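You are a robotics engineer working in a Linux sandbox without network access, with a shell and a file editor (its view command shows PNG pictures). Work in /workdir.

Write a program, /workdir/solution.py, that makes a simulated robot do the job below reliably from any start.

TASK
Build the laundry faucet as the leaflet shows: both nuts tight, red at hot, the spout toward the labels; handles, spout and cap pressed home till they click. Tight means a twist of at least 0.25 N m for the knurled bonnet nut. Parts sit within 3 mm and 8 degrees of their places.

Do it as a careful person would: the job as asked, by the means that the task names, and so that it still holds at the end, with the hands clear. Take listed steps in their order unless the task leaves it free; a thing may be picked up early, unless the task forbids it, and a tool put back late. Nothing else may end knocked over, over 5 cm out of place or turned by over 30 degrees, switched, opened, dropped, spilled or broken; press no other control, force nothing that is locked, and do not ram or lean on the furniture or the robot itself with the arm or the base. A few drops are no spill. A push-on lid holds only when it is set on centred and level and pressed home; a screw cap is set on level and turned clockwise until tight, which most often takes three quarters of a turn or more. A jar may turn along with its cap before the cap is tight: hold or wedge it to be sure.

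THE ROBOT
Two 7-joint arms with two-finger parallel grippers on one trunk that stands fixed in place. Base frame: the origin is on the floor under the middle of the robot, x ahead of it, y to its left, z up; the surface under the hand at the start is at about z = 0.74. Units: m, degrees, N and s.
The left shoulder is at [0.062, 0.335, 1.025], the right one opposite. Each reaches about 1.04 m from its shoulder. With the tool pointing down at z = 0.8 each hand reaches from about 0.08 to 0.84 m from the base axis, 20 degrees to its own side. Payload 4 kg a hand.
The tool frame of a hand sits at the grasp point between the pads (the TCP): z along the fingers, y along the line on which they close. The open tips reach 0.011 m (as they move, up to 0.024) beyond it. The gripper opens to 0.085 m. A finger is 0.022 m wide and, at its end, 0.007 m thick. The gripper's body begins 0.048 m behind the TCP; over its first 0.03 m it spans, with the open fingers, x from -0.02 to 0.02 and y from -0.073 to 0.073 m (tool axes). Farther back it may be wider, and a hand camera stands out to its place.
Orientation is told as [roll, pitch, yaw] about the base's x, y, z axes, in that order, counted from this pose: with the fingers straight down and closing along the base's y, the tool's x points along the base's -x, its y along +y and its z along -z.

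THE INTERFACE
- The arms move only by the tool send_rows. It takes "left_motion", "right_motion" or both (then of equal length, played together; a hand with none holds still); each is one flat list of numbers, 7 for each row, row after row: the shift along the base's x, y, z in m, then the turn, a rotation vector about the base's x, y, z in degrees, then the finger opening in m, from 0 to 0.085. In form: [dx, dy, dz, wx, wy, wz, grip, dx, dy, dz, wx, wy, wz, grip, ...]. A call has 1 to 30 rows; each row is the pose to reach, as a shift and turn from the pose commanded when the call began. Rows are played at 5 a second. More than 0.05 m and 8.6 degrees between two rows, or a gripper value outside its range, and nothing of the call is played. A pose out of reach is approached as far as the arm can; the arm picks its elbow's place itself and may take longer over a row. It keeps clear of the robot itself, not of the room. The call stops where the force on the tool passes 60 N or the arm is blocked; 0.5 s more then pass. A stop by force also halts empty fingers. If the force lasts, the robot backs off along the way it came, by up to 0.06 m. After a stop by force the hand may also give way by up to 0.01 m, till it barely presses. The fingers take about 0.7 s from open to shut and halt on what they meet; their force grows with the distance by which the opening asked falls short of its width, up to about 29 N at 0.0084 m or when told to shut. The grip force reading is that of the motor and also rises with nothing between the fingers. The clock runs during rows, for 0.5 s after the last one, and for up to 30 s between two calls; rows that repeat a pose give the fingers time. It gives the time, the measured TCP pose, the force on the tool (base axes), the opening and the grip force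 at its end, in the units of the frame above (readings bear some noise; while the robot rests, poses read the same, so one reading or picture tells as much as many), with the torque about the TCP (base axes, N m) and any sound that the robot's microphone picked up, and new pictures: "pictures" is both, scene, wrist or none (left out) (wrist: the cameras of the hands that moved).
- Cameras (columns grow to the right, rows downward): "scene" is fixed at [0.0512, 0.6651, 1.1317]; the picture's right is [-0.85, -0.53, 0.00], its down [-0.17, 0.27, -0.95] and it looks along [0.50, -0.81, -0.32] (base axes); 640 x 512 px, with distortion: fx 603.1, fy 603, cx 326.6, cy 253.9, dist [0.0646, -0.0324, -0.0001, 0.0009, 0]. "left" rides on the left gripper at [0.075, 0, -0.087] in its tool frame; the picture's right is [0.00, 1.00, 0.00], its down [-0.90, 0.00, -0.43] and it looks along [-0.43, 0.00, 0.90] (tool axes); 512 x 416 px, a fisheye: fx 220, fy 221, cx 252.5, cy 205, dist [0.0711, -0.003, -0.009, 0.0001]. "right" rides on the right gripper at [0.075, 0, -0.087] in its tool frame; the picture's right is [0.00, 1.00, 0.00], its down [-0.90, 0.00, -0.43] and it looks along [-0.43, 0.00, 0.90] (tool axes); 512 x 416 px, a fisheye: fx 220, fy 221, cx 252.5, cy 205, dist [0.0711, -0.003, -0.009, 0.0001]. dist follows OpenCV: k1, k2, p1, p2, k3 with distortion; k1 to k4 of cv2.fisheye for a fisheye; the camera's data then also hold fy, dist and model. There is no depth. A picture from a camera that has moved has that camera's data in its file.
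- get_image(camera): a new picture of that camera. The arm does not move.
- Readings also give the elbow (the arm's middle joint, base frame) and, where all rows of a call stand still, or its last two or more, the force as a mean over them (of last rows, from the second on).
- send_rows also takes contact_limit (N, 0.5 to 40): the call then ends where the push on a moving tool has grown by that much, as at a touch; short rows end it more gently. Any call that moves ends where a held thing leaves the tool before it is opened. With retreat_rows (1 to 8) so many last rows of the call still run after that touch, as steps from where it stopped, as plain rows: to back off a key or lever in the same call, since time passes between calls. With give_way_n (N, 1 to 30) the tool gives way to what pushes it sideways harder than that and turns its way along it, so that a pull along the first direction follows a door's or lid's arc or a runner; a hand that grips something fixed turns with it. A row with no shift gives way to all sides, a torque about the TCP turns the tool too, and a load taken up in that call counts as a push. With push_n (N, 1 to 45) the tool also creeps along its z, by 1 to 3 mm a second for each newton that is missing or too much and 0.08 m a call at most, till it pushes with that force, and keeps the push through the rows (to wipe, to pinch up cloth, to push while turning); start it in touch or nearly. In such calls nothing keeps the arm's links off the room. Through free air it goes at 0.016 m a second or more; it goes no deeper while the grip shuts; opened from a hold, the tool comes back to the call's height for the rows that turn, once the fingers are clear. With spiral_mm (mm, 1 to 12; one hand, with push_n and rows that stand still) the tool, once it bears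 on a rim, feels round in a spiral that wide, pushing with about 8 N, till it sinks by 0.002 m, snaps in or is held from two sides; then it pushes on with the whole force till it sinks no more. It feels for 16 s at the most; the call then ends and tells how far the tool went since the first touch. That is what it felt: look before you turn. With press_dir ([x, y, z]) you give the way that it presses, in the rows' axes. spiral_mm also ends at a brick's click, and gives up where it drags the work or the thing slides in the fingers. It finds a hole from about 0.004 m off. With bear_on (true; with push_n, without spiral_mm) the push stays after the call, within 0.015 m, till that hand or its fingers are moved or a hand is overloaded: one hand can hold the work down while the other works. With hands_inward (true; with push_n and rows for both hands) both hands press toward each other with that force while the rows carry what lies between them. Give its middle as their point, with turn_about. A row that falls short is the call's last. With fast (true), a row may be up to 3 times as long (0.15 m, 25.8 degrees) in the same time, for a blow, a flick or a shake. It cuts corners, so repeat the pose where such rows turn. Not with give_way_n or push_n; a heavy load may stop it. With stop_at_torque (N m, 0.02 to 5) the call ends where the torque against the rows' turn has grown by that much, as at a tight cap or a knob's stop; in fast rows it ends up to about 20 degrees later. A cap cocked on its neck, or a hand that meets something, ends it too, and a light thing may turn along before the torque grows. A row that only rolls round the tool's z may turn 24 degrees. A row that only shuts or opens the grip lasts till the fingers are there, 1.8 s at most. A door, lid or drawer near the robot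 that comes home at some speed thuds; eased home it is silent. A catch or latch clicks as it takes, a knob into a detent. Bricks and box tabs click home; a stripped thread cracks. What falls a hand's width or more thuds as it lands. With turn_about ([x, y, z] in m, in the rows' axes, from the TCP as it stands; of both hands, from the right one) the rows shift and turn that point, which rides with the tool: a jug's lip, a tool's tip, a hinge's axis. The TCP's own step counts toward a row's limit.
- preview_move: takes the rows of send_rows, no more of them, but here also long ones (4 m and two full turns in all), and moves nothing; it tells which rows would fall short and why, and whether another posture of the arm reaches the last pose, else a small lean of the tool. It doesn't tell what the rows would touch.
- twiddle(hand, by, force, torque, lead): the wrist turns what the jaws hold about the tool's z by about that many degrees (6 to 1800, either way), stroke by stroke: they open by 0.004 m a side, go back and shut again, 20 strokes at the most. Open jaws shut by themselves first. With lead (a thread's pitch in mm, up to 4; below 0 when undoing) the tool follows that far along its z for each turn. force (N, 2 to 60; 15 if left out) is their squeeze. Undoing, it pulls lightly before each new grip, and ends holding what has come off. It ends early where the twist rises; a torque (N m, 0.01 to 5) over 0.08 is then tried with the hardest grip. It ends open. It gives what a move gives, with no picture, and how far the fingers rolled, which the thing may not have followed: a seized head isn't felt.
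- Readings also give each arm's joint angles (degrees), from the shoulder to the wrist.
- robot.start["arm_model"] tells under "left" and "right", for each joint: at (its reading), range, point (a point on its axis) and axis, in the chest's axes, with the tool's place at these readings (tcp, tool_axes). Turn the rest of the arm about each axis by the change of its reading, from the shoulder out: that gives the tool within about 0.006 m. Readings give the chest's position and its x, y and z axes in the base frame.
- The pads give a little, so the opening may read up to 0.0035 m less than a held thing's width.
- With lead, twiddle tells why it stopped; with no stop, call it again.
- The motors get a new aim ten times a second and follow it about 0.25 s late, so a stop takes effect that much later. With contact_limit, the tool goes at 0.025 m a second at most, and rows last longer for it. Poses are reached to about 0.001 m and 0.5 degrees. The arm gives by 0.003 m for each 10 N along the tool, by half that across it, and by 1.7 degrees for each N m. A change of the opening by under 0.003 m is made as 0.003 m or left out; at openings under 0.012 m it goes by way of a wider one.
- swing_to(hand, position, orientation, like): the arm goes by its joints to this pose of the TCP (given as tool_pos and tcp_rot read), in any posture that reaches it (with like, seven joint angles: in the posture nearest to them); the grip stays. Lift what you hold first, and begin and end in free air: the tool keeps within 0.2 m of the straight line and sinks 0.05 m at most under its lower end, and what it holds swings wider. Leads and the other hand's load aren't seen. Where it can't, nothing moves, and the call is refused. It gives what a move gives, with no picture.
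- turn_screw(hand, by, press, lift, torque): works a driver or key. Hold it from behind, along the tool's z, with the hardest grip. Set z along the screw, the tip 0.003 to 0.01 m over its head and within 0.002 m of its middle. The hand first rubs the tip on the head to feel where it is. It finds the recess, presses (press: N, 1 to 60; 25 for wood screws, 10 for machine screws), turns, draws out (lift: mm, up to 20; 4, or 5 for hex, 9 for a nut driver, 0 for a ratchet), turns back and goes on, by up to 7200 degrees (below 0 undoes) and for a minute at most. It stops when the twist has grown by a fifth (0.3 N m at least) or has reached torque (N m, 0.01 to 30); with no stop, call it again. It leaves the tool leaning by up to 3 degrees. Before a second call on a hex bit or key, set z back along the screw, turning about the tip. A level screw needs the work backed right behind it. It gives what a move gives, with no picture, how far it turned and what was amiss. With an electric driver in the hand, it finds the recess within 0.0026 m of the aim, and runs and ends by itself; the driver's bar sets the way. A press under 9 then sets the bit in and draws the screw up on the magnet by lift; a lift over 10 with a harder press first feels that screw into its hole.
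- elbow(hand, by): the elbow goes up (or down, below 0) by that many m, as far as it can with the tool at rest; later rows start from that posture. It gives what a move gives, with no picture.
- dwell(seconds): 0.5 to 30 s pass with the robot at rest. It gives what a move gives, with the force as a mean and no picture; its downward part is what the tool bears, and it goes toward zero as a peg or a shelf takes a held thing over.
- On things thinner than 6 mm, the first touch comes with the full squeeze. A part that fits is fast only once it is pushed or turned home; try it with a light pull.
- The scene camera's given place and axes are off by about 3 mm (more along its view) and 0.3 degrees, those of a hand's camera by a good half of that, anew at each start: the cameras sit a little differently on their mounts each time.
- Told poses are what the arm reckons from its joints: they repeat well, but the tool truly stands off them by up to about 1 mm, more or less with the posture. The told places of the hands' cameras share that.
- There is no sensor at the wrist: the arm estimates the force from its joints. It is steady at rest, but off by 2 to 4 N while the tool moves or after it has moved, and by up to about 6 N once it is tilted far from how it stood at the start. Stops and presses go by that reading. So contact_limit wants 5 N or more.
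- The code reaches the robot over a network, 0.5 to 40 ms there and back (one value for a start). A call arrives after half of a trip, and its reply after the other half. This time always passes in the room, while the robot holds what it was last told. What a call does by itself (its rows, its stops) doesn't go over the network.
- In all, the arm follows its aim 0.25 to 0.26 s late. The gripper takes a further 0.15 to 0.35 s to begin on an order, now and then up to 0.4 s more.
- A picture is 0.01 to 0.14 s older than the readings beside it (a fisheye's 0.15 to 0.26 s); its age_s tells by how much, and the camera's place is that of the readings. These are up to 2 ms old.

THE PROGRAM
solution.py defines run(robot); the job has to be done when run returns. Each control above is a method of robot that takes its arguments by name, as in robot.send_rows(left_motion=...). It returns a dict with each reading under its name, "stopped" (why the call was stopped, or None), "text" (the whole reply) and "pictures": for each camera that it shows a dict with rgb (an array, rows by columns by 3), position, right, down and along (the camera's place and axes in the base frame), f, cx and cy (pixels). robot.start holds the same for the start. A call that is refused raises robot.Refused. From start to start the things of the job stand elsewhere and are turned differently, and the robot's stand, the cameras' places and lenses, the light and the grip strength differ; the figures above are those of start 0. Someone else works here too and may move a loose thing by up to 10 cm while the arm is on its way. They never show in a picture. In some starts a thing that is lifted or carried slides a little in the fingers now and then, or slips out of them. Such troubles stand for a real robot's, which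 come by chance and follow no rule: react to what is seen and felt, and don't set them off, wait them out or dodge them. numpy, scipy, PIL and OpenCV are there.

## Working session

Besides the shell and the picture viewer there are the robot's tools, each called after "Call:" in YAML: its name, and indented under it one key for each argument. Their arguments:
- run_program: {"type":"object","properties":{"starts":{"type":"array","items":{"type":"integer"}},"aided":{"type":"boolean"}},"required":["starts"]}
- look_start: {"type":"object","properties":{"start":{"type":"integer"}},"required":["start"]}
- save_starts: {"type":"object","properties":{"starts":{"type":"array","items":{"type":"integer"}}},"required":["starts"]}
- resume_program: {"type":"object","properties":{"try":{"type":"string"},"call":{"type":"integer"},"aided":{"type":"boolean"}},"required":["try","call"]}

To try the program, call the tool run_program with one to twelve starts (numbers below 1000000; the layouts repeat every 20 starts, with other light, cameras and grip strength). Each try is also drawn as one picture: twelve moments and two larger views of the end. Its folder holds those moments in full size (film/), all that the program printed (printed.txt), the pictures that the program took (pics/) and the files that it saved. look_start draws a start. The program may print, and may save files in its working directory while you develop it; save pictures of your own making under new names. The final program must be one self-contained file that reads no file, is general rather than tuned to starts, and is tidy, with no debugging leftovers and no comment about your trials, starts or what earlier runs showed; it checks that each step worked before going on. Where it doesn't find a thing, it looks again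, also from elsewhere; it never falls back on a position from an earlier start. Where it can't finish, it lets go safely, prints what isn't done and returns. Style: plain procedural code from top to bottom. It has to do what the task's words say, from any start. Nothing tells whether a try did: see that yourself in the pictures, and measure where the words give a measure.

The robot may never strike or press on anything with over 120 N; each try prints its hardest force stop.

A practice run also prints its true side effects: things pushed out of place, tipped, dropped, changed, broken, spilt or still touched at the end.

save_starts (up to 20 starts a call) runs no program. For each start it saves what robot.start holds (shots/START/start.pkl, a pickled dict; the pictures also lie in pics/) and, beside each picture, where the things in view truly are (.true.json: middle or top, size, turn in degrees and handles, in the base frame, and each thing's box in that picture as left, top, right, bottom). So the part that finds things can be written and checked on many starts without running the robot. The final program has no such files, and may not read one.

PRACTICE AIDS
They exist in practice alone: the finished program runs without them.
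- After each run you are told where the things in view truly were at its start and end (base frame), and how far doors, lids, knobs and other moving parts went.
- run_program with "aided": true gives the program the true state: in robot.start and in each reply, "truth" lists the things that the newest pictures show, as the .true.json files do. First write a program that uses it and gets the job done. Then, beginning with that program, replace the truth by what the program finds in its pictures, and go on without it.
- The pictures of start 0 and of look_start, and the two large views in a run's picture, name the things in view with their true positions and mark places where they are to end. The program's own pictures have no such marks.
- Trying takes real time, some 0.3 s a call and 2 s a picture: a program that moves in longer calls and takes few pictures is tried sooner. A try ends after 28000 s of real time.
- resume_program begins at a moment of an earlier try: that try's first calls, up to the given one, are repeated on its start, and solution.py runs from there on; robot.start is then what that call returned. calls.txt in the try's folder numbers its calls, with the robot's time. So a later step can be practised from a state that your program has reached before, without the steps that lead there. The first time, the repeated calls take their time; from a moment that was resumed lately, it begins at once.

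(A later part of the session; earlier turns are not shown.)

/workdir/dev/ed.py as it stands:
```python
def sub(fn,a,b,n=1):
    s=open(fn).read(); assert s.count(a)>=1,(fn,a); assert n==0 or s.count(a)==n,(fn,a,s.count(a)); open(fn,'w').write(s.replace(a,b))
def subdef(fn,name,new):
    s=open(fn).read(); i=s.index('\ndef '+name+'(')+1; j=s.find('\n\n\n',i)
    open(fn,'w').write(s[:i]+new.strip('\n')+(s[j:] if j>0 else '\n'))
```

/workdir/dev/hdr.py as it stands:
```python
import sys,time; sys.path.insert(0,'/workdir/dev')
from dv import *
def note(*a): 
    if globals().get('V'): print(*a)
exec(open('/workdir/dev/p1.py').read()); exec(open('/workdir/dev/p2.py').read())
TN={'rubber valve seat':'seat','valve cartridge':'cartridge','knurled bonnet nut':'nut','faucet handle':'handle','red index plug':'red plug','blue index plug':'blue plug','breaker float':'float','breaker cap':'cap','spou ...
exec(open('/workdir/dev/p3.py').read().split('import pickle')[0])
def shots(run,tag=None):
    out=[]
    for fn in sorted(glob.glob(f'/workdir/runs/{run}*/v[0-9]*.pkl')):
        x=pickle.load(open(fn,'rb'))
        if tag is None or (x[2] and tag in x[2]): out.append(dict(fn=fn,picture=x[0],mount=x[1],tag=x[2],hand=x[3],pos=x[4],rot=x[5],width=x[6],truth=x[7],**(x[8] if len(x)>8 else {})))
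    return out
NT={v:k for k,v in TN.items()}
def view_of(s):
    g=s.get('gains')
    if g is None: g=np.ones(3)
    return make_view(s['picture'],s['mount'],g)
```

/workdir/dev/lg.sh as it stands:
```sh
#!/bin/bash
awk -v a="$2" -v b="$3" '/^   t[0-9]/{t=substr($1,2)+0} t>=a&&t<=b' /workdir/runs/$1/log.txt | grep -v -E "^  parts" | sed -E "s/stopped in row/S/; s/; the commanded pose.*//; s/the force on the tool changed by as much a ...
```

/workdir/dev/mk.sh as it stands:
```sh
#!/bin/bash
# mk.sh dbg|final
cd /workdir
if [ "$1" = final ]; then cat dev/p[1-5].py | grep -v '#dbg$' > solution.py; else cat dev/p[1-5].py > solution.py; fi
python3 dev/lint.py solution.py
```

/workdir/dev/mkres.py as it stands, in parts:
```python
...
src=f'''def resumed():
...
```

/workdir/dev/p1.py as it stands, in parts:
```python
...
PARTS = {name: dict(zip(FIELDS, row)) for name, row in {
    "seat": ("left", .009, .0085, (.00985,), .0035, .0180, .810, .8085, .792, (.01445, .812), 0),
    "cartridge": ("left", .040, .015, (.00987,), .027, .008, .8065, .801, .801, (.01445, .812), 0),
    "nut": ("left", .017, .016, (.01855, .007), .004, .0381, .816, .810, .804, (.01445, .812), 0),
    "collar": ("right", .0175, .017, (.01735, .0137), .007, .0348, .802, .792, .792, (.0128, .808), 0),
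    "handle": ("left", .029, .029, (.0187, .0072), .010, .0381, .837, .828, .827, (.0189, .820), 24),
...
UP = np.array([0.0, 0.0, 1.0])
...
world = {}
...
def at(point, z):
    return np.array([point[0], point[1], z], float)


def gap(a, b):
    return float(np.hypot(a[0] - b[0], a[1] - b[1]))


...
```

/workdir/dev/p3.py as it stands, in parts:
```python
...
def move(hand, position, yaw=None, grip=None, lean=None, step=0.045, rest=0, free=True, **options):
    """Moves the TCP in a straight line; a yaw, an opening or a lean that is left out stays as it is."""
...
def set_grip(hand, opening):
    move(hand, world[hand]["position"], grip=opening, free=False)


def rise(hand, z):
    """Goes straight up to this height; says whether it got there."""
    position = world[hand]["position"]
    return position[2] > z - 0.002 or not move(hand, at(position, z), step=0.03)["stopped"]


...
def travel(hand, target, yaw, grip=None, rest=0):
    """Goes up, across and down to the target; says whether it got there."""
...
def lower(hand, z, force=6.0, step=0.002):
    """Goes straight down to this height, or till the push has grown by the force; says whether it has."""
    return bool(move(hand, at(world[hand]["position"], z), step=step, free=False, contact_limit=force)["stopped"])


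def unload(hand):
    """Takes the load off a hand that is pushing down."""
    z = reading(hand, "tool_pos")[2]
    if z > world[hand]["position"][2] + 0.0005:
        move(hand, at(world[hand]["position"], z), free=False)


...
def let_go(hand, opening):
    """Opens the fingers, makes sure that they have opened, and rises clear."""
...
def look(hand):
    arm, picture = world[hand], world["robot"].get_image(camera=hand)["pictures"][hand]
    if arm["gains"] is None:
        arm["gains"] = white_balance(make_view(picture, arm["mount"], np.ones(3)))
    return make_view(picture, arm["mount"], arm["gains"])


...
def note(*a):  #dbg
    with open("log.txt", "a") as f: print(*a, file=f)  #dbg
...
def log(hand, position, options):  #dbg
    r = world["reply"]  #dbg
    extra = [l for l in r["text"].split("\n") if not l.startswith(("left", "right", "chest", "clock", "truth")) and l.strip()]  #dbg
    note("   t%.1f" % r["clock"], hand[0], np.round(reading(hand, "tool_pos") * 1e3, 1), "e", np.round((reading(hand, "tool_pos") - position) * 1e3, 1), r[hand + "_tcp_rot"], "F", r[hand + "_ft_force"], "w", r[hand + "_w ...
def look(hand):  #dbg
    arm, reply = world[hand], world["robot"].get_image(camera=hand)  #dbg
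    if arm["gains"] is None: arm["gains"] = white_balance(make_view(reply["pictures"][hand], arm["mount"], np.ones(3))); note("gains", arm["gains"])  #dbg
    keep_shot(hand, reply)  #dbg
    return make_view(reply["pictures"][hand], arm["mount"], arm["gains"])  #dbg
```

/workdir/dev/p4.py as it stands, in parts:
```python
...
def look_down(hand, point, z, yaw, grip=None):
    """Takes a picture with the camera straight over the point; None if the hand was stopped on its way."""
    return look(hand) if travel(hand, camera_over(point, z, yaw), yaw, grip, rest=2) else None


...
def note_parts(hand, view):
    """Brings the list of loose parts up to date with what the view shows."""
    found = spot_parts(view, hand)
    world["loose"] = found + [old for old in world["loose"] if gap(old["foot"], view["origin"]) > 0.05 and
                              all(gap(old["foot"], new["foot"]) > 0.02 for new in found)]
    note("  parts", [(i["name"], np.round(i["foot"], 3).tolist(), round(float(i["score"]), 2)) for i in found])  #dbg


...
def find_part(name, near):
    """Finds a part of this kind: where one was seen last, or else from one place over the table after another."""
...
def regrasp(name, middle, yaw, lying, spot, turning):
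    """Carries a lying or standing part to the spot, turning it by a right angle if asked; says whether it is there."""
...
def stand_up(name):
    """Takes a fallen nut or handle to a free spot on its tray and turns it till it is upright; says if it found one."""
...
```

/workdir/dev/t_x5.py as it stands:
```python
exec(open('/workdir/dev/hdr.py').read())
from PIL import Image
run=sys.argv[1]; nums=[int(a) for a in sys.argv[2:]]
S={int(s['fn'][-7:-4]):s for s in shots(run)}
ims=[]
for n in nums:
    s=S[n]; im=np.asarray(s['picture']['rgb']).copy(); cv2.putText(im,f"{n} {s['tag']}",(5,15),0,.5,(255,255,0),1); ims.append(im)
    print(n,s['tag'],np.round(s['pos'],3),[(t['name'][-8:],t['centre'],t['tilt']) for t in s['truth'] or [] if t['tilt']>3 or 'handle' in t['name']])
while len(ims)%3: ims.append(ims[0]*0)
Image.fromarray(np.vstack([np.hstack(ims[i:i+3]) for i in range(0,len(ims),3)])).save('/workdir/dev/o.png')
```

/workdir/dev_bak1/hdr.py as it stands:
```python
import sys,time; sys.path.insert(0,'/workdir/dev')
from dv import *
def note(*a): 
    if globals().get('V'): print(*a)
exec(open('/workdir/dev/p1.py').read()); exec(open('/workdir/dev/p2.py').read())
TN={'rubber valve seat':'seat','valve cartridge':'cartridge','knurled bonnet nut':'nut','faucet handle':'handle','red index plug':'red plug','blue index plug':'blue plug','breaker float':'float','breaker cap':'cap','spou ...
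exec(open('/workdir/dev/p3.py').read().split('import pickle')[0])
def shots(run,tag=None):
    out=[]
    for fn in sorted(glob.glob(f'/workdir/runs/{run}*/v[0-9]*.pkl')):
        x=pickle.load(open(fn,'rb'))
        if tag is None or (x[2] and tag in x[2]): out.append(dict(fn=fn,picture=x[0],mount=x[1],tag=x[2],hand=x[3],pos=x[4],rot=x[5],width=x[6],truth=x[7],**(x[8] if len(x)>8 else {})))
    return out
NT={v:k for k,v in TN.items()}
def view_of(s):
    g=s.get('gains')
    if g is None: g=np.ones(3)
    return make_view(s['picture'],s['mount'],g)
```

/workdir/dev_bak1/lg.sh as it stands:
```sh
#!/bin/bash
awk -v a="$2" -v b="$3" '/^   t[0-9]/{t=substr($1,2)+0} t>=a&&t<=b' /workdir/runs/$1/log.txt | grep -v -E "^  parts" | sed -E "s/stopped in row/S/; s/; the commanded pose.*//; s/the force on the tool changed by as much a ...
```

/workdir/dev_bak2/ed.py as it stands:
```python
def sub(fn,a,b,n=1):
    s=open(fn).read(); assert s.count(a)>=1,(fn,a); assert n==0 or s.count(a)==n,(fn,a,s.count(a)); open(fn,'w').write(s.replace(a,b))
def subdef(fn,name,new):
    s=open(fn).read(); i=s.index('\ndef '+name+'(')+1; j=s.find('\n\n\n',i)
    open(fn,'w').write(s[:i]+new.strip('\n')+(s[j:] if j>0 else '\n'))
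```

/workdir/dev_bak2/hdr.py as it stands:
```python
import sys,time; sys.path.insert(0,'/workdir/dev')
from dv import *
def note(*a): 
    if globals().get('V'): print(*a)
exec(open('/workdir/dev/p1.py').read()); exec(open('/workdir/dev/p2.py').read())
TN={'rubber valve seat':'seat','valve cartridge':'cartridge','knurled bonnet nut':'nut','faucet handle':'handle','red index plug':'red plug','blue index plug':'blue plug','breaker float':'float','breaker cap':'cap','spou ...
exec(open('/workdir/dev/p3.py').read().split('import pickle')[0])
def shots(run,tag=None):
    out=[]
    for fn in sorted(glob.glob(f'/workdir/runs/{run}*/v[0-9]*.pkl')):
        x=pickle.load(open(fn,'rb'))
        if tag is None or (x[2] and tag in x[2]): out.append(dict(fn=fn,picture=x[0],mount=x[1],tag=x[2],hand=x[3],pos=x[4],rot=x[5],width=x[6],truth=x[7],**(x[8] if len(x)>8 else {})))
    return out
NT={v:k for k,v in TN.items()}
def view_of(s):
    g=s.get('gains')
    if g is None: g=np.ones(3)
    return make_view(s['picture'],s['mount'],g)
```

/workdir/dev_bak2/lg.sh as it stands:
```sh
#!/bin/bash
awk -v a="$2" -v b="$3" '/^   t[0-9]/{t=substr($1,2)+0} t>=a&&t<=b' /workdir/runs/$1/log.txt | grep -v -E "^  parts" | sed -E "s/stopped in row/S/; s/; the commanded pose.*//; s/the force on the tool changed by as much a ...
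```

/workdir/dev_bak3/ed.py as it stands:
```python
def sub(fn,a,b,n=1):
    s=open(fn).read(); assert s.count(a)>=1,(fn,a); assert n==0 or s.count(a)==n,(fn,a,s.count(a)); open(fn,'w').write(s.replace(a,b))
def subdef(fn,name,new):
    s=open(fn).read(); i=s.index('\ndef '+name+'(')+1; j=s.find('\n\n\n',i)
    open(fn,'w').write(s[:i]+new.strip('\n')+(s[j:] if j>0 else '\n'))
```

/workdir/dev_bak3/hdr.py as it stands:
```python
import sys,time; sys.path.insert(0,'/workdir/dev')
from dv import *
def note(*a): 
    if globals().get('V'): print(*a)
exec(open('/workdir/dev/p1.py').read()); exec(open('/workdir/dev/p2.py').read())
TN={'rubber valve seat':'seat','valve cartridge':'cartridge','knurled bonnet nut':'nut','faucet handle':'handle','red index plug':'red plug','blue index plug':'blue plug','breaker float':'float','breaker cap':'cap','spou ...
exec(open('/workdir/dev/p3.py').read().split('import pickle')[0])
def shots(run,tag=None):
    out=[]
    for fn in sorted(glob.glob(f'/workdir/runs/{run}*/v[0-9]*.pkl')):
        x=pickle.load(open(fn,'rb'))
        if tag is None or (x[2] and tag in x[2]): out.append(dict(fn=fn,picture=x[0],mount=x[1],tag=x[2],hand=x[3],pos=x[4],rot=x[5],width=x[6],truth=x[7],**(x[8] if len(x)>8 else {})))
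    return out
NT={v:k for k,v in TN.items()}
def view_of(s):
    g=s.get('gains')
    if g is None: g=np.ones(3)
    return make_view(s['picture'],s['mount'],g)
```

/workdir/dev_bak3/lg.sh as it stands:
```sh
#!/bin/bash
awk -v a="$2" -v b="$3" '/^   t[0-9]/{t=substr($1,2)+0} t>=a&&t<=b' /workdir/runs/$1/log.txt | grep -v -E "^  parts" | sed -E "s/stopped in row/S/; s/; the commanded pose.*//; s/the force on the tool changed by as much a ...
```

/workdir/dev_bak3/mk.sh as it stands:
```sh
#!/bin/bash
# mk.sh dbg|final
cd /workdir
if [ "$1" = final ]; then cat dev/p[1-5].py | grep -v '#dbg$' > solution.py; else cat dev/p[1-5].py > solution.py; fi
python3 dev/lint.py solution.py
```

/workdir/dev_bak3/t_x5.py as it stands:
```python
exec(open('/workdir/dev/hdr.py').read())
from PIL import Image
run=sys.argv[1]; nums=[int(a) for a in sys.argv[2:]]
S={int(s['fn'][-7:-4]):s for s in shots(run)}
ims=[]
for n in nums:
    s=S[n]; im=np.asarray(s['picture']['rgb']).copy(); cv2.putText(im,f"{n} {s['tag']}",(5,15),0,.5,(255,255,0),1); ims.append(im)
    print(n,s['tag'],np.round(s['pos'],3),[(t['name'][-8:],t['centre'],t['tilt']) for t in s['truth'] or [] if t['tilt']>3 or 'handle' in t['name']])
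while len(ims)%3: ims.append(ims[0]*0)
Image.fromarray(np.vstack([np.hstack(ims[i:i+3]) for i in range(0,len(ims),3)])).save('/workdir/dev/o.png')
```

```bash
cd /workdir && dev/lg.sh 027_start174 0 2000 | cut -c1-200 | head -170
```

```text
STEP handle cold 0
 t589.2 l [522.7 359.5 989.5] e [ 0.3 0.6 -0.5] [0.1, 0.0, 89.9] F [1.1, 2.4, 1.0] w 0.058 0.0 
 shot 1 handle survey
 t591.4 l [522.9 138.7 989.9] e [ 0.5 -0.2 -0.1] [0.1, -0.1, 89.9] F [-1.1, 1.4, 1.6] w 0.058 0.1 
 shot 2 handle survey
 t594.1 l [622.1 459.2 989.7] e [-0.3 0.3 -0.3] [0.1, 0.0, 89.9] F [0.6, 1.5, 1.8] w 0.058 0.0 
 shot 3 handle survey
 t596.2 l [422.5 418.8 990.1] e [ 0.1 -0.1 0.1] [-0.1, -0.1, 89.9] F [0.8, 1.7, 1.5] w 0.058 0.0 
 shot 4 handle survey
 t598.3 l [382. 208.4 990. ] e [-0.4 -0.5 0. ] [-0.1, -0.1, 89.9] F [2.2, 2.2, 2.2] w 0.058 0.0 
 shot 5 handle survey
 t600.5 l [642.1 259. 989.5] e [-0.3 0.1 -0.5] [-0.1, -0.1, 89.9] F [-0.8, 2.3, 0.0] w 0.058 0.1 
 shot 6 handle survey
 t603.2 l [422.8 8.8 990.6] e [ 0.4 -0.1 0.6] [-0.1, -0.1, 89.9] F [0.3, 3.9, 1.2] w 0.058 0.2 
 shot 7 handle survey
 t604.9 l [522.3 -80.6 990. ] e [-0.1 0.5 0. ] [-0.1, -0.1, 89.9] F [-0.1, 3.0, 1.1] w 0.058 0.0 
 shot 8 handle survey
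 t608.2 l [448.3 296.7 990.2] e [-0.2 -0.3 0.2] [-0.2, 0.1, 170.1] F [0.3, 1.7, 1.1] w 0.058 0.1 
 shot 9 handle survey
 t610.4 l [448.7 77. 990.2] e [0.2 0. 0.2] [-0.1, 0.1, 170.1] F [-0.4, 2.4, 3.7] w 0.058 0.0 
 shot 10 handle survey
 t613.1 l [548.7 397.2 989.9] e [ 0.2 0.2 -0.1] [-0.1, 0.1, 170.1] F [-1.3, 2.6, 4.0] w 0.058 0.1 
 shot 11 handle survey
 t615.2 l [348.6 356.3 989.9] e [ 0.1 -0.7 -0.1] [-0.1, 0.1, 170.1] F [-1.1, 2.4, 1.6] w 0.058 0.1 
 shot 12 handle survey
 t617.2 l [308.8 146.9 990.3] e [ 0.3 -0.1 0.3] [-0.1, 0.1, 170.1] F [1.3, 3.1, 2.6] w 0.058 0.0 
 shot 13 handle survey
 t619.5 l [568.6 197.1 990.2] e [0.1 0.1 0.2] [-0.1, 0.1, 170.1] F [-1.3, 1.8, 2.9] w 0.058 0.0 
 shot 14 handle survey
 t622.2 l [348.1 -53.2 989.8] e [-0.4 -0.2 -0.2] [-0.1, 0.1, 170.1] F [0.9, 3.1, 2.5] w 0.058 0.1 
 shot 15 handle survey
 t623.9 l [ 449.3 -142.7 990. ] e [0.8 0.3 0. ] [0.1, -0.1, 170.1] F [0.7, 1.2, 1.8] w 0.058 0.1 
 shot 16 handle survey
 t627.4 l [522.1 359. 990.1] e [-0.3 0.1 0.1] [0.0, 0.1, 90.1] F [-1.0, 0.2, 2.4] w 0.058 0.0 
 shot 17 handle fallen survey
 t629.7 l [744. 329.4 901.9] e [ 0.4 0.1 -0.1] [0.0, 0.0, 90.1] F [0.6, 1.6, 1.9] w 0.058 0.1 
 shot 18 handle fallen
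 block [0.7449 0.2545 0.744 ] 173 [32.9 40.1]
FALLEN (array([0.74488523, 0.2544896 , 0.75905 ]), 172.8749514332357, True)
 t632.5 l [744.7 253.9 902.6] e [-0.2 -0.6 0.6] [0.3, 0.0, 173.1] F [0.3, 3.2, 1.0] w 0.08 0.0 
 t634.0 l [745. 254.6 820.7] e [ 0.1 0.1 -0.1] [0.3, -0.1, 172.9] F [-0.7, 1.9, 1.6] w 0.08 0.2 
 joints [ 3.9 65.9 -8. 37. 7.2 77.5 -1.7]
 t636.9 l [745.5 254.5 775.7] e [ 0.6 -0. -0.1] [0.3, 0.0, 172.9] F [-0.2, 2.6, 2.1] w 0.08 0.0 {CL: 8} 
 t638.4 l [745.3 254.2 775.8] e [ 0.4 -0.3 0. ] [-0.1, -0.2, 173.0] F [-2.1, 2.5, 2.9] w 0.038 39.6 
 t639.3 l [745.5 254.9 822.1] e [0.6 0.4 1.3] [-0.1, -0.2, 173.0] F [0.1, 1.7, 0.8] w 0.038 39.6 
 t642.2 l [463.5 254.4 824.7] e [ 0.3 -0.2 -0.1] [0.0, 0.1, 90.1] F [-0.4, 0.8, 3.0] w 0.038 39.9 
 joints [-10.9 35.7 -30.8 110.3 26.8 41.3 54.2]
 t646.2 l [463.5 254.6 780.1] e [0.2 0. 6.3] [0.0, 0.0, 90.1] F [-0.7, 1.7, 2.0] w 0.038 40.0 {CL: 6.0} S 17 TOUCH
 t647.5 l [463.6 254.6 780.1] e [0.3 0. 0. ] [0.0, 0.0, 90.1] F [-0.5, 1.7, 1.4] w 0.08 0.1 
 t649.1 l [463.4 254.1 902.3] e [ 0.1 -0.5 0.3] [0.0, 0.0, 90.1] F [-1.3, 2.6, 1.8] w 0.08 0.1 
 t649.9 l [463.3 254.1 901.9] e [ 0. -0.4 -0.1] [0.0, 0.0, 90.1] F [-1.4, 2.6, 1.8] w 0.08 0.0 
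 t651.1 l [462.8 329.7 901.5] e [-0.4 0.1 -0.5] [0.0, 0.0, 90.1] F [1.5, 1.7, 3.5] w 0.08 0.0 
 shot 19 handle fallen
 block [0.481 0.2586 0.744 ] 90 [33. 41.]
POSE (array([0.48096235, 0.25860568, 0.76305 ]), 90.0, True)
 t652.8 l [480.7 249.7 901.8] e [-0.3 -0.5 -0.2] [0.0, -30.2, 89.9] F [1.2, 2.5, 3.4] w 0.08 0.1 
 t654.3 l [481. 250.7 822. ] e [ 0. 0.5 -0.5] [0.1, -30.2, 89.9] F [1.2, 2.4, 2.2] w 0.08 0.0 
 joints [ 16.1 44.9 -20.5 97.9 43.7 66.2 29. ]
 t657.2 l [481.4 250.5 777.7] e [0.4 0.2 0.2] [0.1, -30.2, 89.9] F [0.7, 2.9, 3.8] w 0.08 0.0 {CL: 8} 
 t658.7 l [481.4 250.5 777.9] e [0.4 0.2 0.4] [0.0, -30.2, 89.9] F [0.8, 2.8, 3.9] w 0.0376 40.1 
 t659.6 l [481.3 250.5 822.2] e [ 0.3 0.2 -0.3] [0.1, -30.1, 90.0] F [0.7, 1.5, 0.8] w 0.0376 39.7 
 t662.7 l [463.4 268.9 812.3] e [ 0.2 -0.2 0.4] [-0.4, 60.1, 89.8] F [0.8, 2.1, -0.9] w 0.0376 39.8 
 joints [-64.3 81.1 -65.7 103.4 14.4 47.1 98.5]
 t667.0 l [464.1 269.6 765.1] e [0.8 0.5 4.2] [-0.3, 60.0, 89.8] F [-0.9, 0.8, -0.8] w 0.0376 40.2 {CL: 6.0} S 18 TOUCH
 t668.5 l [463.8 269.5 765.1] e [0.5 0.4 0. ] [-0.3, 60.0, 89.9] F [1.4, 1.9, -1.6] w 0.08 0.1 
 t670.0 l [462.6 269.2 901.5] e [-0.7 0.1 -0.5] [-0.3, 59.9, 89.9] F [-0.1, 2.3, -1.8] w 0.08 0.2 
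 t672.3 l [463.5 268.8 901.5] e [ 0.3 -0.3 -0.4] [0.0, 0.0, 90.2] F [-0.2, 1.5, 2.4] w 0.08 0.0 
 t673.6 l [462.8 329.6 901.6] e [-0.4 -0. -0.4] [0.0, 0.0, 90.1] F [-0.3, 1.9, 1.4] w 0.08 0.0 
 shot 20 handle fallen
 block [0.4645 0.2547 0.744 ] 90 [41. 42.]
POSE (array([0.46318249, 0.25406331, 0.7585 ]), 90.0, False)
 t675.0 l [463.2 246.2 901.8] e [ 0. 0.5 -0.2] [0.0, -30.2, 90.0] F [0.1, 3.7, 3.4] w 0.0572 0.0 
 t676.5 l [462.7 245.4 818.1] e [-0.5 -0.3 0.1] [0.1, -30.2, 89.9] F [0.3, 2.2, 5.2] w 0.0572 0.1 
 joints [ 10.5 47. -31.9 100.5 50. 70.3 20.8]
 t679.4 l [463.5 245.5 772.7] e [ 0.4 -0.2 -0.3] [0.1, -30.2, 89.9] F [1.2, 2.5, 5.2] w 0.0572 0.0 {CL: 8} 
 t681.2 l [463.4 245.7 772.7] e [ 0.3 0. -0.3] [0.0, -30.0, 89.9] F [2.6, 2.6, 3.5] w 0.0376 39.3 
 t682.1 l [462.9 246.2 817.7] e [-0.2 0.5 -0.3] [0.0, -29.9, 89.9] F [1.1, 2.5, 2.6] w 0.0376 39.0 
 t685.2 l [463.2 269.1 817. ] e [-0. -0. 0.6] [-0.3, 60.1, 89.7] F [-0.9, 0.5, -1.1] w 0.0376 39.0 
 joints [-66.2 86.4 -73.3 103.3 25.4 50.1 87.9]
 t689.4 l [463.6 269.2 772. ] e [0.4 0.1 6.6] [-0.4, 60.0, 89.6] F [0.2, 1.9, -1.4] w 0.0376 39.9 {CL: 6.0} S 18 TOUCH
 t690.5 l [463.6 269.2 771.9] e [ 0.4 0.1 -0.1] [-0.4, 60.0, 89.6] F [0.0, 1.8, -2.0] w 0.0576 0.0 
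 t692.0 l [463.3 269.1 902.1] e [ 0.1 -0. 0.1] [-0.5, 59.8, 89.6] F [0.1, 1.0, -0.5] w 0.0576 0.1 
 t694.1 l [463.7 269.5 902.3] e [0.5 0.4 0.3] [0.1, 0.1, 90.2] F [-1.4, 2.8, 0.7] w 0.0576 0.1 
 t695.4 l [462.8 329.8 901.7] e [-0.4 0.2 -0.3] [0.1, 0.2, 90.1] F [1.1, 1.8, 1.6] w 0.0576 0.1 
 shot 21 handle fallen
 block [0.4655 0.2558 0.744 ] 90 [33. 42.]
POSE (array([0.46546293, 0.25580678, 0.76305 ]), 90.0, True)
 t696.8 l [466.4 247.7 902. ] e [0.9 0.3 0. ] [0.1, -30.2, 89.8] F [0.8, 3.8, 2.7] w 0.0804 0.1 
 t698.3 l [465.3 247.6 822.5] e [-0.2 0.2 -0. ] [0.1, -29.9, 89.8] F [-0.1, 1.1, 4.7] w 0.0804 0.1 
 joints [ 5.3 49.3 -40.3 100.1 54.3 74.9 18.1]
 t701.2 l [465.1 247.5 776.9] e [-0.3 0. -0.6] [0.1, -29.9, 89.8] F [1.7, 2.3, 4.8] w 0.0804 0.0 {CL: 8} 
 t702.5 l [465.1 247.4 776.9] e [-0.3 -0.1 -0.6] [0.1, -29.9, 89.8] F [1.6, 2.3, 4.8] w 0.0376 40.0 
 t703.4 l [464.8 247.4 823. ] e [-0.6 -0.1 0.5] [0.1, -29.8, 89.8] F [0.7, 1.8, 2.4] w 0.0376 39.4 
 t706.5 l [463.4 269.6 812.3] e [0.2 0.5 0.4] [0.0, 60.2, 89.9] F [1.4, 2.5, -1.8] w 0.0376 40.0 
 joints [-66.9 90.4 -77. 102.9 31.4 52.4 82.9]
 t710.7 l [463.6 268.9 766.3] e [ 0.3 -0.3 5.4] [0.0, 60.1, 89.9] F [0.1, 1.6, 0.1] w 0.0376 39.9 {CL: 6.0} S 18 TOUCH
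 t712.0 l [463.5 268.9 766.2] e [ 0.2 -0.3 -0.1] [0.1, 60.1, 90.0] F [-0.2, 1.5, -0.3] w 0.0808 0.1 
 t713.5 l [463. 269.4 902.8] e [-0.3 0.2 0.8] [0.0, 59.9, 90.0] F [1.2, 1.9, -0.3] w 0.0808 0.0 
 t715.6 l [463.5 269.1 902.2] e [ 0.3 -0.1 0.1] [-0.1, 0.2, 90.2] F [-0.9, 3.2, 0.4] w 0.0808 0.2 
 t716.9 l [463.5 329.4 901.9] e [ 0.3 -0.2 -0.1] [0.0, -0.2, 90.0] F [1.7, 2.7, 1.6] w 0.0808 0.1 
 shot 22 handle fallen
 block [0.4652 0.2555 0.744 ] 117 [41.6 42. ]
POSE None
 t718.2 l [463.7 329.1 962.6] e [ 0.4 -0.5 0.6] [-0.1, -0.2, 90.0] F [1.5, 2.3, 1.6] w 0.0808 0.0 
 t722.0 l [ 400. 340.4 1030.1] e [0. 0. 0.] [0.1, -0.1, 90.0] F [0.7, 1.6, 3.0] w 0.0808 0.0 home 
STEP handle cold 1
 t723.4 l [463.7 328.9 989.9] e [ 0.5 -0.7 -0.1] [-0.1, -0.1, 90.0] F [1.4, 1.3, 2.9] w 0.0808 0.1 
 shot 23 handle survey
 t725.0 l [464.2 329.4 902.1] e [-0.7 0.4 0.1] [0.0, -0.1, 90.0] F [0.4, 2.9, -0.5] w 0.0576 0.0 
 t726.3 l [464.7 329.3 860.3] e [-0.2 0.3 0.3] [0.0, 0.4, 90.0] F [-0.4, 2.0, 3.3] w 0.0576 0.1 
 shot 24 handle close
 measure handle [0.4644 0.2548 0.773 ] d [-0.5 0.8] dr 0.32 share 0.79 True
 t727.5 l [464.8 329.2 902.1] e [-0. 0.1 0.1] [-0.1, 0.0, 90.0] F [0.4, 2.0, 2.2] w 0.0576 0.1 
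 t728.4 l [463.3 254.5 901.6] e [-1.1 -0.3 -0.4] [0.0, -0.3, 90.0] F [1.1, 1.1, 2.8] w 0.0576 0.0 
 t730.1 l [464.5 254.9 800.4] e [ 0.1 0.1 -0.1] [0.0, -0.1, 90.0] F [0.2, 2.6, 1.9] w 0.0576 0.1 
 shot 25 handle hover
 hover handle [ 0.3 -0.4] 18.89 0.8
 t731.9 l [464.2 254.7 776.7] e [-0.2 -0.1 -0. ] [0.0, -0.1, 90.0] F [-0.6, 1.9, 2.4] w 0.0576 0.1 {CL: 8} 
 t733.7 l [464.1 254.5 776.6] e [-0.3 -0.3 -0.1] [0.0, 0.2, 90.0] F [1.4, 1.1, 1.9] w 0.0376 39.5 
 shot 26 handle lifted
 t735.2 l [464.5 254.8 910.9] e [ 0.1 -0. 0.2] [0.0, 0.3, 90.0] F [0.1, 1.6, 1.1] w 0.0376 40.0 
 t736.9 l [493. 106.4 910.6] e [ 0. 0.1 -0.1] [0.2, 0.1, 103.5] F [0.7, 3.4, 2.2] w 0.0376 39.8 
 shot 27 handle aim
 body [ 0.523 -0.0157 103.8619] True 0.62
 mark [0.2 1.08] 0.46 0.54
 t738.1 l [510.9 33.1 910.3] e [-0. -0.3 -0.4] [-0.2, 0.2, 104.0] F [0.2, 3.0, 1.7] w 0.0376 39.7 
 t739.0 l [510.9 33.3 894.1] e [-0. -0.1 0.5] [-0.2, 0.2, 104.0] F [-0.4, 2.4, 2.7] w 0.0376 39.9 
 shot 28 handle above
 above 0.8 [0.5108 0.0337 0.82 ] 
 t742.8 l [510.5 33.1 860.4] e [-0.4 -0.3 6.7] [-0.1, 0.1, 104.0] F [0.6, 3.7, 2.4] w 0.0376 39.6 {CL: 6.0} S 16 TOUCH
 FOOT handle 0.8278 True
 t745.2 l [510.5 33. 859.2] e [-0.4 -0.4 18.8] [-0.1, 0.3, 104.0] F [-1.2, 3.0, 4.6] w 0.0376 39.0 {CL: 24} heard: snap S 10 TOUCH
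 t746.5 l [511.5 33.5 859.3] e [0.6 0.1 0.1] [-0.1, 0.3, 104.0] F [0.1, 0.6, 1.6] w 0.0576 0.1 
 t747.4 l [510.7 33.8 901.5] e [-0.2 0.4 -0.5] [-0.2, 0.3, 104.0] F [1.2, 2.0, 0.7] w 0.0576 0.0 
 t748.8 l [492.5 106.2 901.7] e [-0.4 -0.3 -0.3] [-0.1, 0.2, 103.9] F [-1.2, 0.4, 1.7] w 0.0576 0.1 
 shot 29 handle check
 body [ 0.5227 -0.0159 103.631 ] True 0.67
 check handle [0.4 0.7] 0.2 0.79 True
 t750.0 l [492.5 106.6 961.7] e [-0.3 0.2 -0.3] [-0.2, 0.2, 103.9] F [1.4, 1.5, -0.6] w 0.0576 0.0 
 t752.9 l [ 399.6 340. 1029.8] e [0. 0. 0.] [0.1, 0.1, 89.9] F [1.4, 2.1, 1.6] w 0.0576 0.1 home 
```

View /workdir/runs/027_start174/film.png

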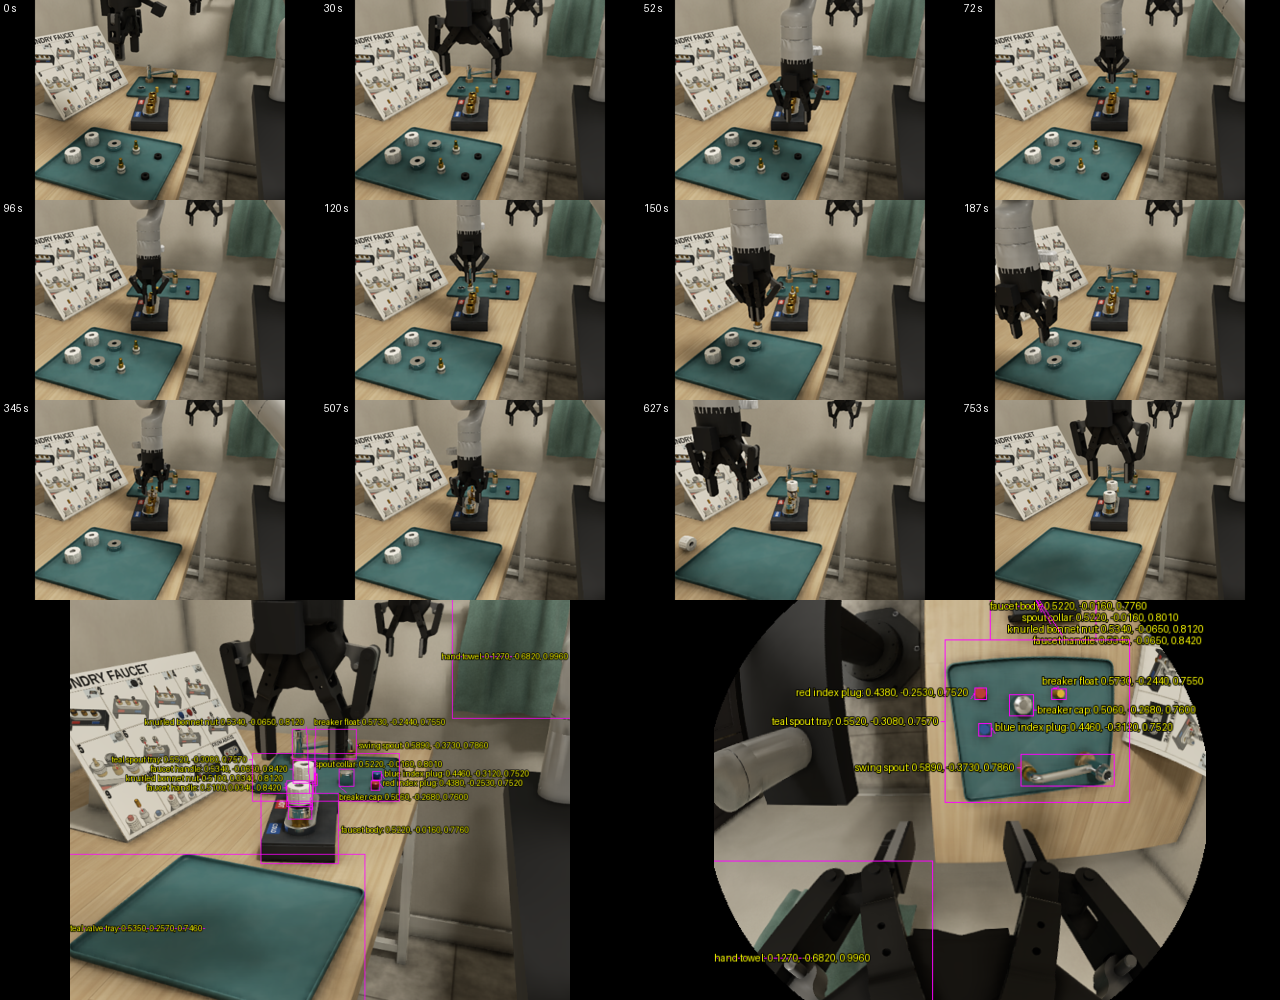

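```bash
cd /workdir && python3 - <<'E'
import glob,re
n=0
for d in sorted(glob.glob('runs/*')):
    try: L=open(d+'/log.txt').read().split('\n')
    except: continue
    if int(d[5:8])>19: continue
    n+=1
    step=None
    for i,l in enumerate(L):
        if l.startswith('STEP'): step=l
        if 'left the tool' in l or 'thud' in l:
            print(d,step,re.sub(r' +',' ',l)[:60], open(d+'/printed.txt').read().strip().split('\n')[-1][:40])
print(n)
E
for b in 012 013 014 015 016 017; do ls -d runs/$b* | wc -l; done
```

```text
runs/009_start52 STEP seat hot 0  t92.8 l [481.2 381.6 771.7] e [-0.1 0.1 0.1] [0.0, -0.2, 89 The faucet is built.
runs/010_start73 STEP seat hot 0  t56.8 l [476.5 224.1 771.1] e [-0.2 -0.3 -0.5] [0.0, 0.0, 9 The faucet is built.
runs/013_start88 STEP nut hot 6  t886.8 l [625.7 355.8 889.2] e [-0.4 -0. -0.5] [-0.2, -0.1, Not done: nut (hot), nut (cold), collar 
runs/014_start102 STEP nut cold 0  t639.6 l [595.1 55.8 890.5] e [0.3 0.2 0.8] [0.0, -0.1, -23 Not done: nut (cold), collar (middle), h
runs/014_start105 STEP nut hot 0  t165.2 l [456.7 293.6 889.7] e [ 0. 0.3 -0. ] [0.1, 0.0, 90 The faucet is built.
runs/016_start148 None  t63.5 l [578.5 68.9 819.2] e [ 2.1 5.4 -0.5] [-0.5, 0.4, -1 Not done: spout (middle), float (middle)
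runs/016_start150 STEP collar middle 0  t526.3 r [ 560.2 -372.5 893.8] e [-0.2 0. 0.8] [0.0, 0.1, - Not done: spout (middle), float (middle)
runs/016_start156 STEP collar middle 0  t553.3 r [ 643.8 -292.7 893.4] e [-0. 0.1 0.4] [0.1, 0.0, - The faucet is built.
runs/017_start128 None  t54.8 l [573. 54.2 820.5] e [ 0.6 -1. 0.8] [-0.1, 0.2, -158 The faucet is built.
runs/017_start172 STEP nut hot 0  t207.1 l [614.4 382.1 889.8] e [-0.3 -0. 0.1] [0.1, 0.1, 90 The faucet is built.
runs/017_start174 STEP nut hot 0  t180.5 l [566.9 290.8 889.2] e [ 0.1 0.4 -0.5] [0.0, 0.0, 9 Not done: handle (cold), red plug (hot),
runs/017_start174 STEP handle hot 0  t557.1 l [641.5 283.9 896.7] e [ 0. -0.5 1. ] [-0.1, 0.1, 9 Not done: handle (cold), red plug (hot),
73
4
4
12
12
12
12
```

```bash
cd /workdir && cat > dev/h3.py <<'E'
hand="left"
TN={"nut":"knurled bonnet nut","handle":"faucet handle"}
def tr(n): return [t for t in world["robot"].get_image(camera=hand)["truth"] if t["name"]==TN[n] and t["centre"][2]<0.8]
def show(tag,n): print("  ",tag,[(t["centre"],t["tilt"]) for t in tr(n)])
def carry(name,src,dst,yaw,lying):
    w=PARTS[name]["width"]; z=src[2]+0.017
    travel(hand,at(src,z+0.05),90,0.08); lower(hand,z,8,0.004); set_grip(hand,0.0); rise(hand,0.88); move(hand,at(dst,0.88),yaw); move(hand,at(dst,z+0.02)); lower(hand,z-0.012); unload(hand); let_go(hand,0.08)
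def centre(name,near): return np.array(min(tr(name),key=lambda t:gap(t["centre"],near))["centre"])
spot=np.mean(world["vacated"][:4],axis=0)
look_down(hand,spot+[0.08,0,0],0.99,90); note_parts(hand,look(hand))
for name,turns,yaw,off in CASES:
    item=find_part(name,None); foot=item["foot"]; h=PARTS[name]["height"]
    world["loose"]=[o for o in world["loose"] if gap(o["foot"],foot)>0.02]
    regrasp(name,foot+h/2*UP,90,False,spot,False)
    regrasp(name,spot+h/2*UP,90,False,spot,True); look_down(hand,spot,0.9,90)
    if turns==2: regrasp(name,centre(name,spot),90,True,spot,True); look_down(hand,spot,0.9,90)
    dst=foot+np.array(off+(0,)); carry(name,centre(name,spot),dst,yaw,turns==1); look_down(hand,dst,0.9,90); show("set "+name,name)
    note("HOOK",name,turns,yaw,dst)
    print("stand_up",stand_up(name)); look_down(hand,spot,0.95,90); show("after",name)
    got=find_part(name,world["near"]); print(" found",got and got["foot"])
    regrasp(name,got["foot"]+h/2*UP,90,False,foot,False); look_down(hand,spot,0.99,90); note_parts(hand,look(hand))
E
(echo 'CASES=[("nut",1,140,(0,0)),("nut",2,90,(0.0,0.0)),("handle",1,50,(0,0)),("handle",2,120,(0.0,0.0))]'; cat dev/h3.py) > dev/h4.py
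grep -c STEP runs/016_start144/log.txt; tail -1 runs/016_start144/printed.txt; python3 dev/mkres.py 016_start144 nut hot dev/h4.py && dev/mk.sh dbg
```

```text
12
Not done: spout (middle), float (middle), cap (middle)Traceback (most recent call last):
  File "/workdir/dev/mkres.py", line 12, in <module>
    if y[2] and 'lifted' in y[2]: vac.append(y[8]['held']['item']['foot'].tolist())
                                             ~~~~~~~~~~~~^^^^^^^^
KeyError: 'item'
```

```bash
cd /workdir && python3 - <<'E'
exec(open('dev/ed.py').read())
sub('dev/mkres.py',"vac.append(y[8]['held']['item']['foot'].tolist())","vac.append([float(y[4][0]),float(y[4][1]),0.744])")
E
python3 dev/mkres.py 016_start144 nut hot dev/h4.py && dev/mk.sh dbg
```

```text
016_start144 call 144 t 179.4
unused top: []
resumed unused {'w', 'lying'}
1253 lines; long: []
```

Call:
resume_program:
  try: "016_start144"
  call: 144
  aided: true

```text
start 144: the program crashed; ended at 822 s after 441 calls; force stops 0; side effects: none; picture: runs/028_start144/film.png
truly, at the start (base frame, m): faucet body middle [0.387, 0.077, 0.776], turned -41.0 degrees; rubber valve seat middle [0.297, 0.406, 0.748], turned -89.0 degrees; valve cartridge middle [0.362, 0.407, 0.764], turned -89.0 degrees; red index plug middle [0.274, -0.156, 0.752], turned -87.0 degrees; rubber valve seat middle [0.298, 0.321, 0.748], turned -89.0 degrees; valve cartridge middle [0.363, 0.322, 0.764], turned -89.0 degrees; blue index plug middle [0.277, -0.216, 0.752], turned -87.0 degrees; spout collar middle [0.479, -0.155, 0.753], turned -87.0 degrees; breaker float middle [0.409, -0.159, 0.755], turned -87.0 degrees; knurled bonnet nut middle [0.43, 0.409, 0.752], turned -89.0 degrees; faucet handle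 middle [0.505, 0.41, 0.758], turned -89.0 degrees; knurled bonnet nut middle [0.431, 0.324, 0.752], turned -89.0 degrees; faucet handle middle [0.506, 0.325, 0.758], turned -89.0 degrees; swing spout middle [0.414, -0.289, 0.786], turned -87.0 degrees; breaker cap middle [0.34, -0.178, 0.76], turned -87.0 degrees; teal valve tray middle [0.402, 0.373, 0.746], turned -89.0 degrees
truly, at the end (base frame, m): faucet body middle [0.387, 0.077, 0.776], turned -41.0 degrees; valve cartridge middle [0.426, 0.043, 0.821], turned -40.0 degrees; red index plug middle [0.274, -0.156, 0.752], turned -87.0 degrees; valve cartridge middle [0.349, 0.11, 0.821], turned -40.0 degrees; blue index plug middle [0.277, -0.216, 0.752], turned -87.0 degrees; spout collar middle [0.479, -0.155, 0.753], turned -87.0 degrees; breaker float middle [0.409, -0.159, 0.755], turned -87.0 degrees; knurled bonnet nut middle [0.432, 0.324, 0.752], turned -89.0 degrees; faucet handle middle [0.348, 0.434, 0.758], turned 28.0 degrees; knurled bonnet nut middle [0.331, 0.369, 0.752], turned -75.0 degrees; faucet handle middle [0.33, 0.365, 0.775], turned -113.0 degrees; swing spout middle [0.414, -0.289, 0.786], turned -87.0 degrees; breaker cap middle [0.34, -0.178, 0.76], turned -87.0 degrees; teal spout tray middle [0.382, -0.22, 0.757], turned -87.0 degrees; faucet leaflet middle [0.71, -0.028, 0.873], turned -100.0 degrees
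   set nut [([0.43, 0.409, 0.752], 0), ([0.434, 0.327, 0.763], 90)]
stand_up True
   after [([0.43, 0.409, 0.752], 0), ([0.331, 0.365, 0.752], 0)]
 found [0.33142916 0.36522632 0.744     ]
   set nut [([0.43, 0.409, 0.752], 0), ([0.433, 0.324, 0.752], 180)]
stand_up True
   after [([0.43, 0.409, 0.752], 0), ([0.331, 0.365, 0.762], 90)]
 found [0.43024012 0.40932604 0.744     ]
   set handle [([0.505, 0.41, 0.758], 0), ([0.507, 0.326, 0.763], 90)]
stand_up True
   after [([0.505, 0.41, 0.758], 0), ([0.331, 0.364, 0.779], 90)]
 found [0.50497725 0.41053632 0.744     ]
   set handle [([0.348, 0.434, 0.758], 180), ([0.508, 0.326, 0.758], 180)]
stand_up True
   after [([0.348, 0.434, 0.758], 180), ([0.33, 0.365, 0.775], 180)]
 found None
Traceback (most recent call last):
  File "solution.py", line 1220, in run
    stage()
    ~~~~~^^
  File "solution.py", line 1252, in resumed
    regrasp(name,got["foot"]+h/2*UP,90,False,foot,False); look_down(hand,spot,0.99,90); note_parts(hand,look(hand))  #dbg
                 ~~~^^^^^^^^
TypeError: 'NoneType' object is not subscriptable
```

```bash
cd /workdir && grep -E "HOOK|block|POSE|FALLEN|shot.*fallen|heard|STEP" runs/028_start144/log.txt | cut -c1-170
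```

```text
HOOK nut 1 140 [0.43179882 0.32399369 0.744     ]
   shot 6 nut fallen survey
   shot 7 nut fallen
   shot 8 nut fallen
  block [0.412  0.7111 0.744 ] 90 [23. 38.]
   shot 9 nut fallen
  block [0.5078 0.3264 0.744 ] 117 [40.7 41.1]
  block [0.5061 0.4128 0.744 ] 0 [42. 46.]
  block [0.4328 0.3291 0.744 ] 139 [29.5 31.8]
  block [0.4316 0.4093 0.744 ] 90 [37. 37.]
   shot 10 nut fallen
  block [0.5077 0.3316 0.744 ] 90 [37. 42.]
  block [0.5064 0.4112 0.744 ] 27 [40.7 40.7]
  block [0.4325 0.3255 0.744 ] 138 [19.5 36.2]
  block [0.4302 0.4106 0.744 ] 45 [48.1 52.3]
   shot 11 nut fallen
  block [0.508  0.4115 0.744 ] 158 [41.6 49.8]
  block [0.509  0.3258 0.744 ] 108 [41.1 45.9]
  block [0.4349 0.3281 0.744 ] 141 [20.1 34.4]
FALLEN (array([0.43487668, 0.3280545 , 0.76305   ]), 141.3402380746988, True)
   shot 12 nut fallen
  block [0.5001 0.3256 0.744 ] 90 [42. 45.]
  block [0.4991 0.4126 0.744 ] 90 [42. 47.]
  block [0.4303 0.4099 0.744 ] 135 [37.5 38.2]
  block [0.3351 0.3686 0.744 ] 90 [20. 33.]
POSE (array([0.33508834, 0.36861342, 0.76305   ]), 90.0, True)
   shot 13 nut fallen
  block [0.501 0.325 0.744] 90 [43. 47.]
  block [0.5005 0.4125 0.744 ] 90 [42. 48.]
  block [0.4305 0.4095 0.744 ] 45 [38.2 38.2]
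  block [0.332  0.3665 0.744 ] 90 [36. 37.]
POSE (array([0.33117729, 0.36564584, 0.7525    ]), 90.0, False)
   shot 14 nut fallen
  block [0.5006 0.3258 0.744 ] 90 [43. 47.]
  block [0.5001 0.4128 0.744 ] 90 [43. 48.]
  block [0.4306 0.4093 0.744 ] 0 [37. 38.]
  block [0.3401 0.3673 0.744 ] 90 [20. 34.]
POSE (array([0.3400893 , 0.36731011, 0.76305   ]), 90.0, True)
   shot 15 nut fallen
  block [0.4998 0.3264 0.744 ] 90 [42. 46.]
  block [0.4993 0.4134 0.744 ] 90 [42. 47.]
  block [0.4303 0.4104 0.744 ] 45 [37.5 37.5]
  block [0.3323 0.3664 0.744 ] 90 [36. 37.]
  block [0.1568 0.2639 0.744 ] 0 [44. 59.]
POSE None
   shot 16 nut fallen
HOOK nut 2 90 [0.43272344 0.3241451  0.744     ]
   shot 25 nut fallen survey
   shot 26 nut fallen
   shot 27 nut fallen
  block [0.508  0.3315 0.744 ] 90 [37. 42.]
  block [0.5064 0.4112 0.744 ] 117 [41.1 41.1]
  block [0.4355 0.3265 0.744 ] 45 [36.8 38.2]
  block [0.431 0.412 0.744] 90 [50. 56.]
   shot 28 nut fallen
  block [0.5076 0.3267 0.744 ] 117 [41.1 41.1]
  block [0.5065 0.4135 0.744 ] 17 [41.5 46.1]
  block [0.4317 0.4102 0.744 ] 135 [37.5 38.2]
  block [0.435  0.3274 0.744 ] 90 [43. 46.]
   shot 29 nut fallen
  block [0.5076 0.4118 0.744 ] 153 [41.1 49.2]
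  block [0.5088 0.3272 0.744 ] 63 [41.1 45.6]
  block [0.4351 0.3248 0.744 ] 90 [36. 37.]
FALLEN (array([0.43410913, 0.32437848, 0.7525    ]), 90.0, False)
   shot 30 nut fallen
  block [0.5    0.3258 0.744 ] 90 [43. 46.]
  block [0.4995 0.4128 0.744 ] 90 [43. 47.]
  block [0.4305 0.4098 0.744 ] 135 [38.2 38.2]
  block [0.3315 0.3663 0.744 ] 90 [36. 37.]
POSE (array([0.33079449, 0.3658185 , 0.7525    ]), 90.0, False)
   shot 31 nut fallen
  block [0.4997 0.4128 0.744 ] 90 [42. 46.]
  block [0.4997 0.3253 0.744 ] 90 [43. 46.]
  block [0.4302 0.4098 0.744 ] 0 [37. 38.]
  block [0.3317 0.3668 0.744 ] 90 [20. 30.]
POSE None
   shot 32 nut fallen
HOOK handle 1 50 [0.50676683 0.32567043 0.744     ]
   shot 40 handle fallen survey
   shot 41 handle fallen
  block [0.5068 0.3304 0.744 ] 51 [33.6 55.3]
   shot 42 handle fallen
  block [0.5272 0.7183 0.744 ] 37 [20.4 40.4]
  block [0.4129 0.7106 0.744 ] 90 [23. 40.]
   shot 43 handle fallen
  block [0.507  0.4129 0.744 ] 18 [41.4 46.5]
  block [0.5079 0.3272 0.744 ] 50 [34.1 41.5]
FALLEN (array([0.50787104, 0.32723341, 0.76305   ]), 50.19443211740827, True)
   shot 44 handle fallen
  block [0.4993 0.4129 0.744 ] 90 [43. 47.]
  block [0.4323 0.3254 0.744 ] 135 [37.5 37.5]
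  block [0.3323 0.3674 0.744 ] 90 [40. 43.]
POSE None
   shot 45 handle fallen
HOOK handle 2 120 [0.50755328 0.32571752 0.744     ]
   shot 56 handle fallen survey
   shot 57 handle fallen
   shot 58 handle fallen
  block [0.5092 0.3275 0.744 ] 0 [41. 41.]
FALLEN (array([0.50807979, 0.32668169, 0.7585    ]), 90.0, False)
   shot 59 handle fallen
  block [0.433  0.3259 0.744 ] 0 [36. 37.]
  block [0.3505 0.4384 0.744 ] 0 [41. 42.]
  block [0.3317 0.3667 0.744 ] 45 [43.8 44.5]
POSE None
   shot 60 handle fallen
```

```bash
cd /workdir && python3 dev/t_x5.py 028 6 7 8 26 31 42 | cut -c1-200
```

```text
6 nut fallen survey [0.39 0.45 0.99] [('t handle', [0.505, 0.41, 0.758], 0), ('nnet nut', [0.434, 0.327, 0.763], 90), ('t handle', [0.506, 0.325, 0.758], 0)]
7 nut fallen [0.65 0.27 0.89] [('t handle', [0.505, 0.41, 0.758], 0), ('nnet nut', [0.434, 0.327, 0.763], 90), ('t handle', [0.506, 0.325, 0.758], 0)]
8 nut fallen [0.55 0.68 0.89] [('t handle', [0.505, 0.41, 0.758], 0), ('nnet nut', [0.434, 0.327, 0.763], 90), ('t handle', [0.506, 0.325, 0.758], 0)]
26 nut fallen [0.65 0.27 0.89] [('t handle', [0.505, 0.41, 0.758], 0), ('nnet nut', [0.433, 0.324, 0.752], 180), ('t handle', [0.506, 0.325, 0.758], 0)]
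31 nut fallen [0.33 0.44 0.89] [('t handle', [0.505, 0.41, 0.758], 0), ('nnet nut', [0.331, 0.365, 0.762], 90), ('t handle', [0.506, 0.325, 0.758], 0)]
42 handle fallen [0.55 0.68 0.89] [('t handle', [0.505, 0.41, 0.758], 0), ('t handle', [0.507, 0.326, 0.763], 90)]
```

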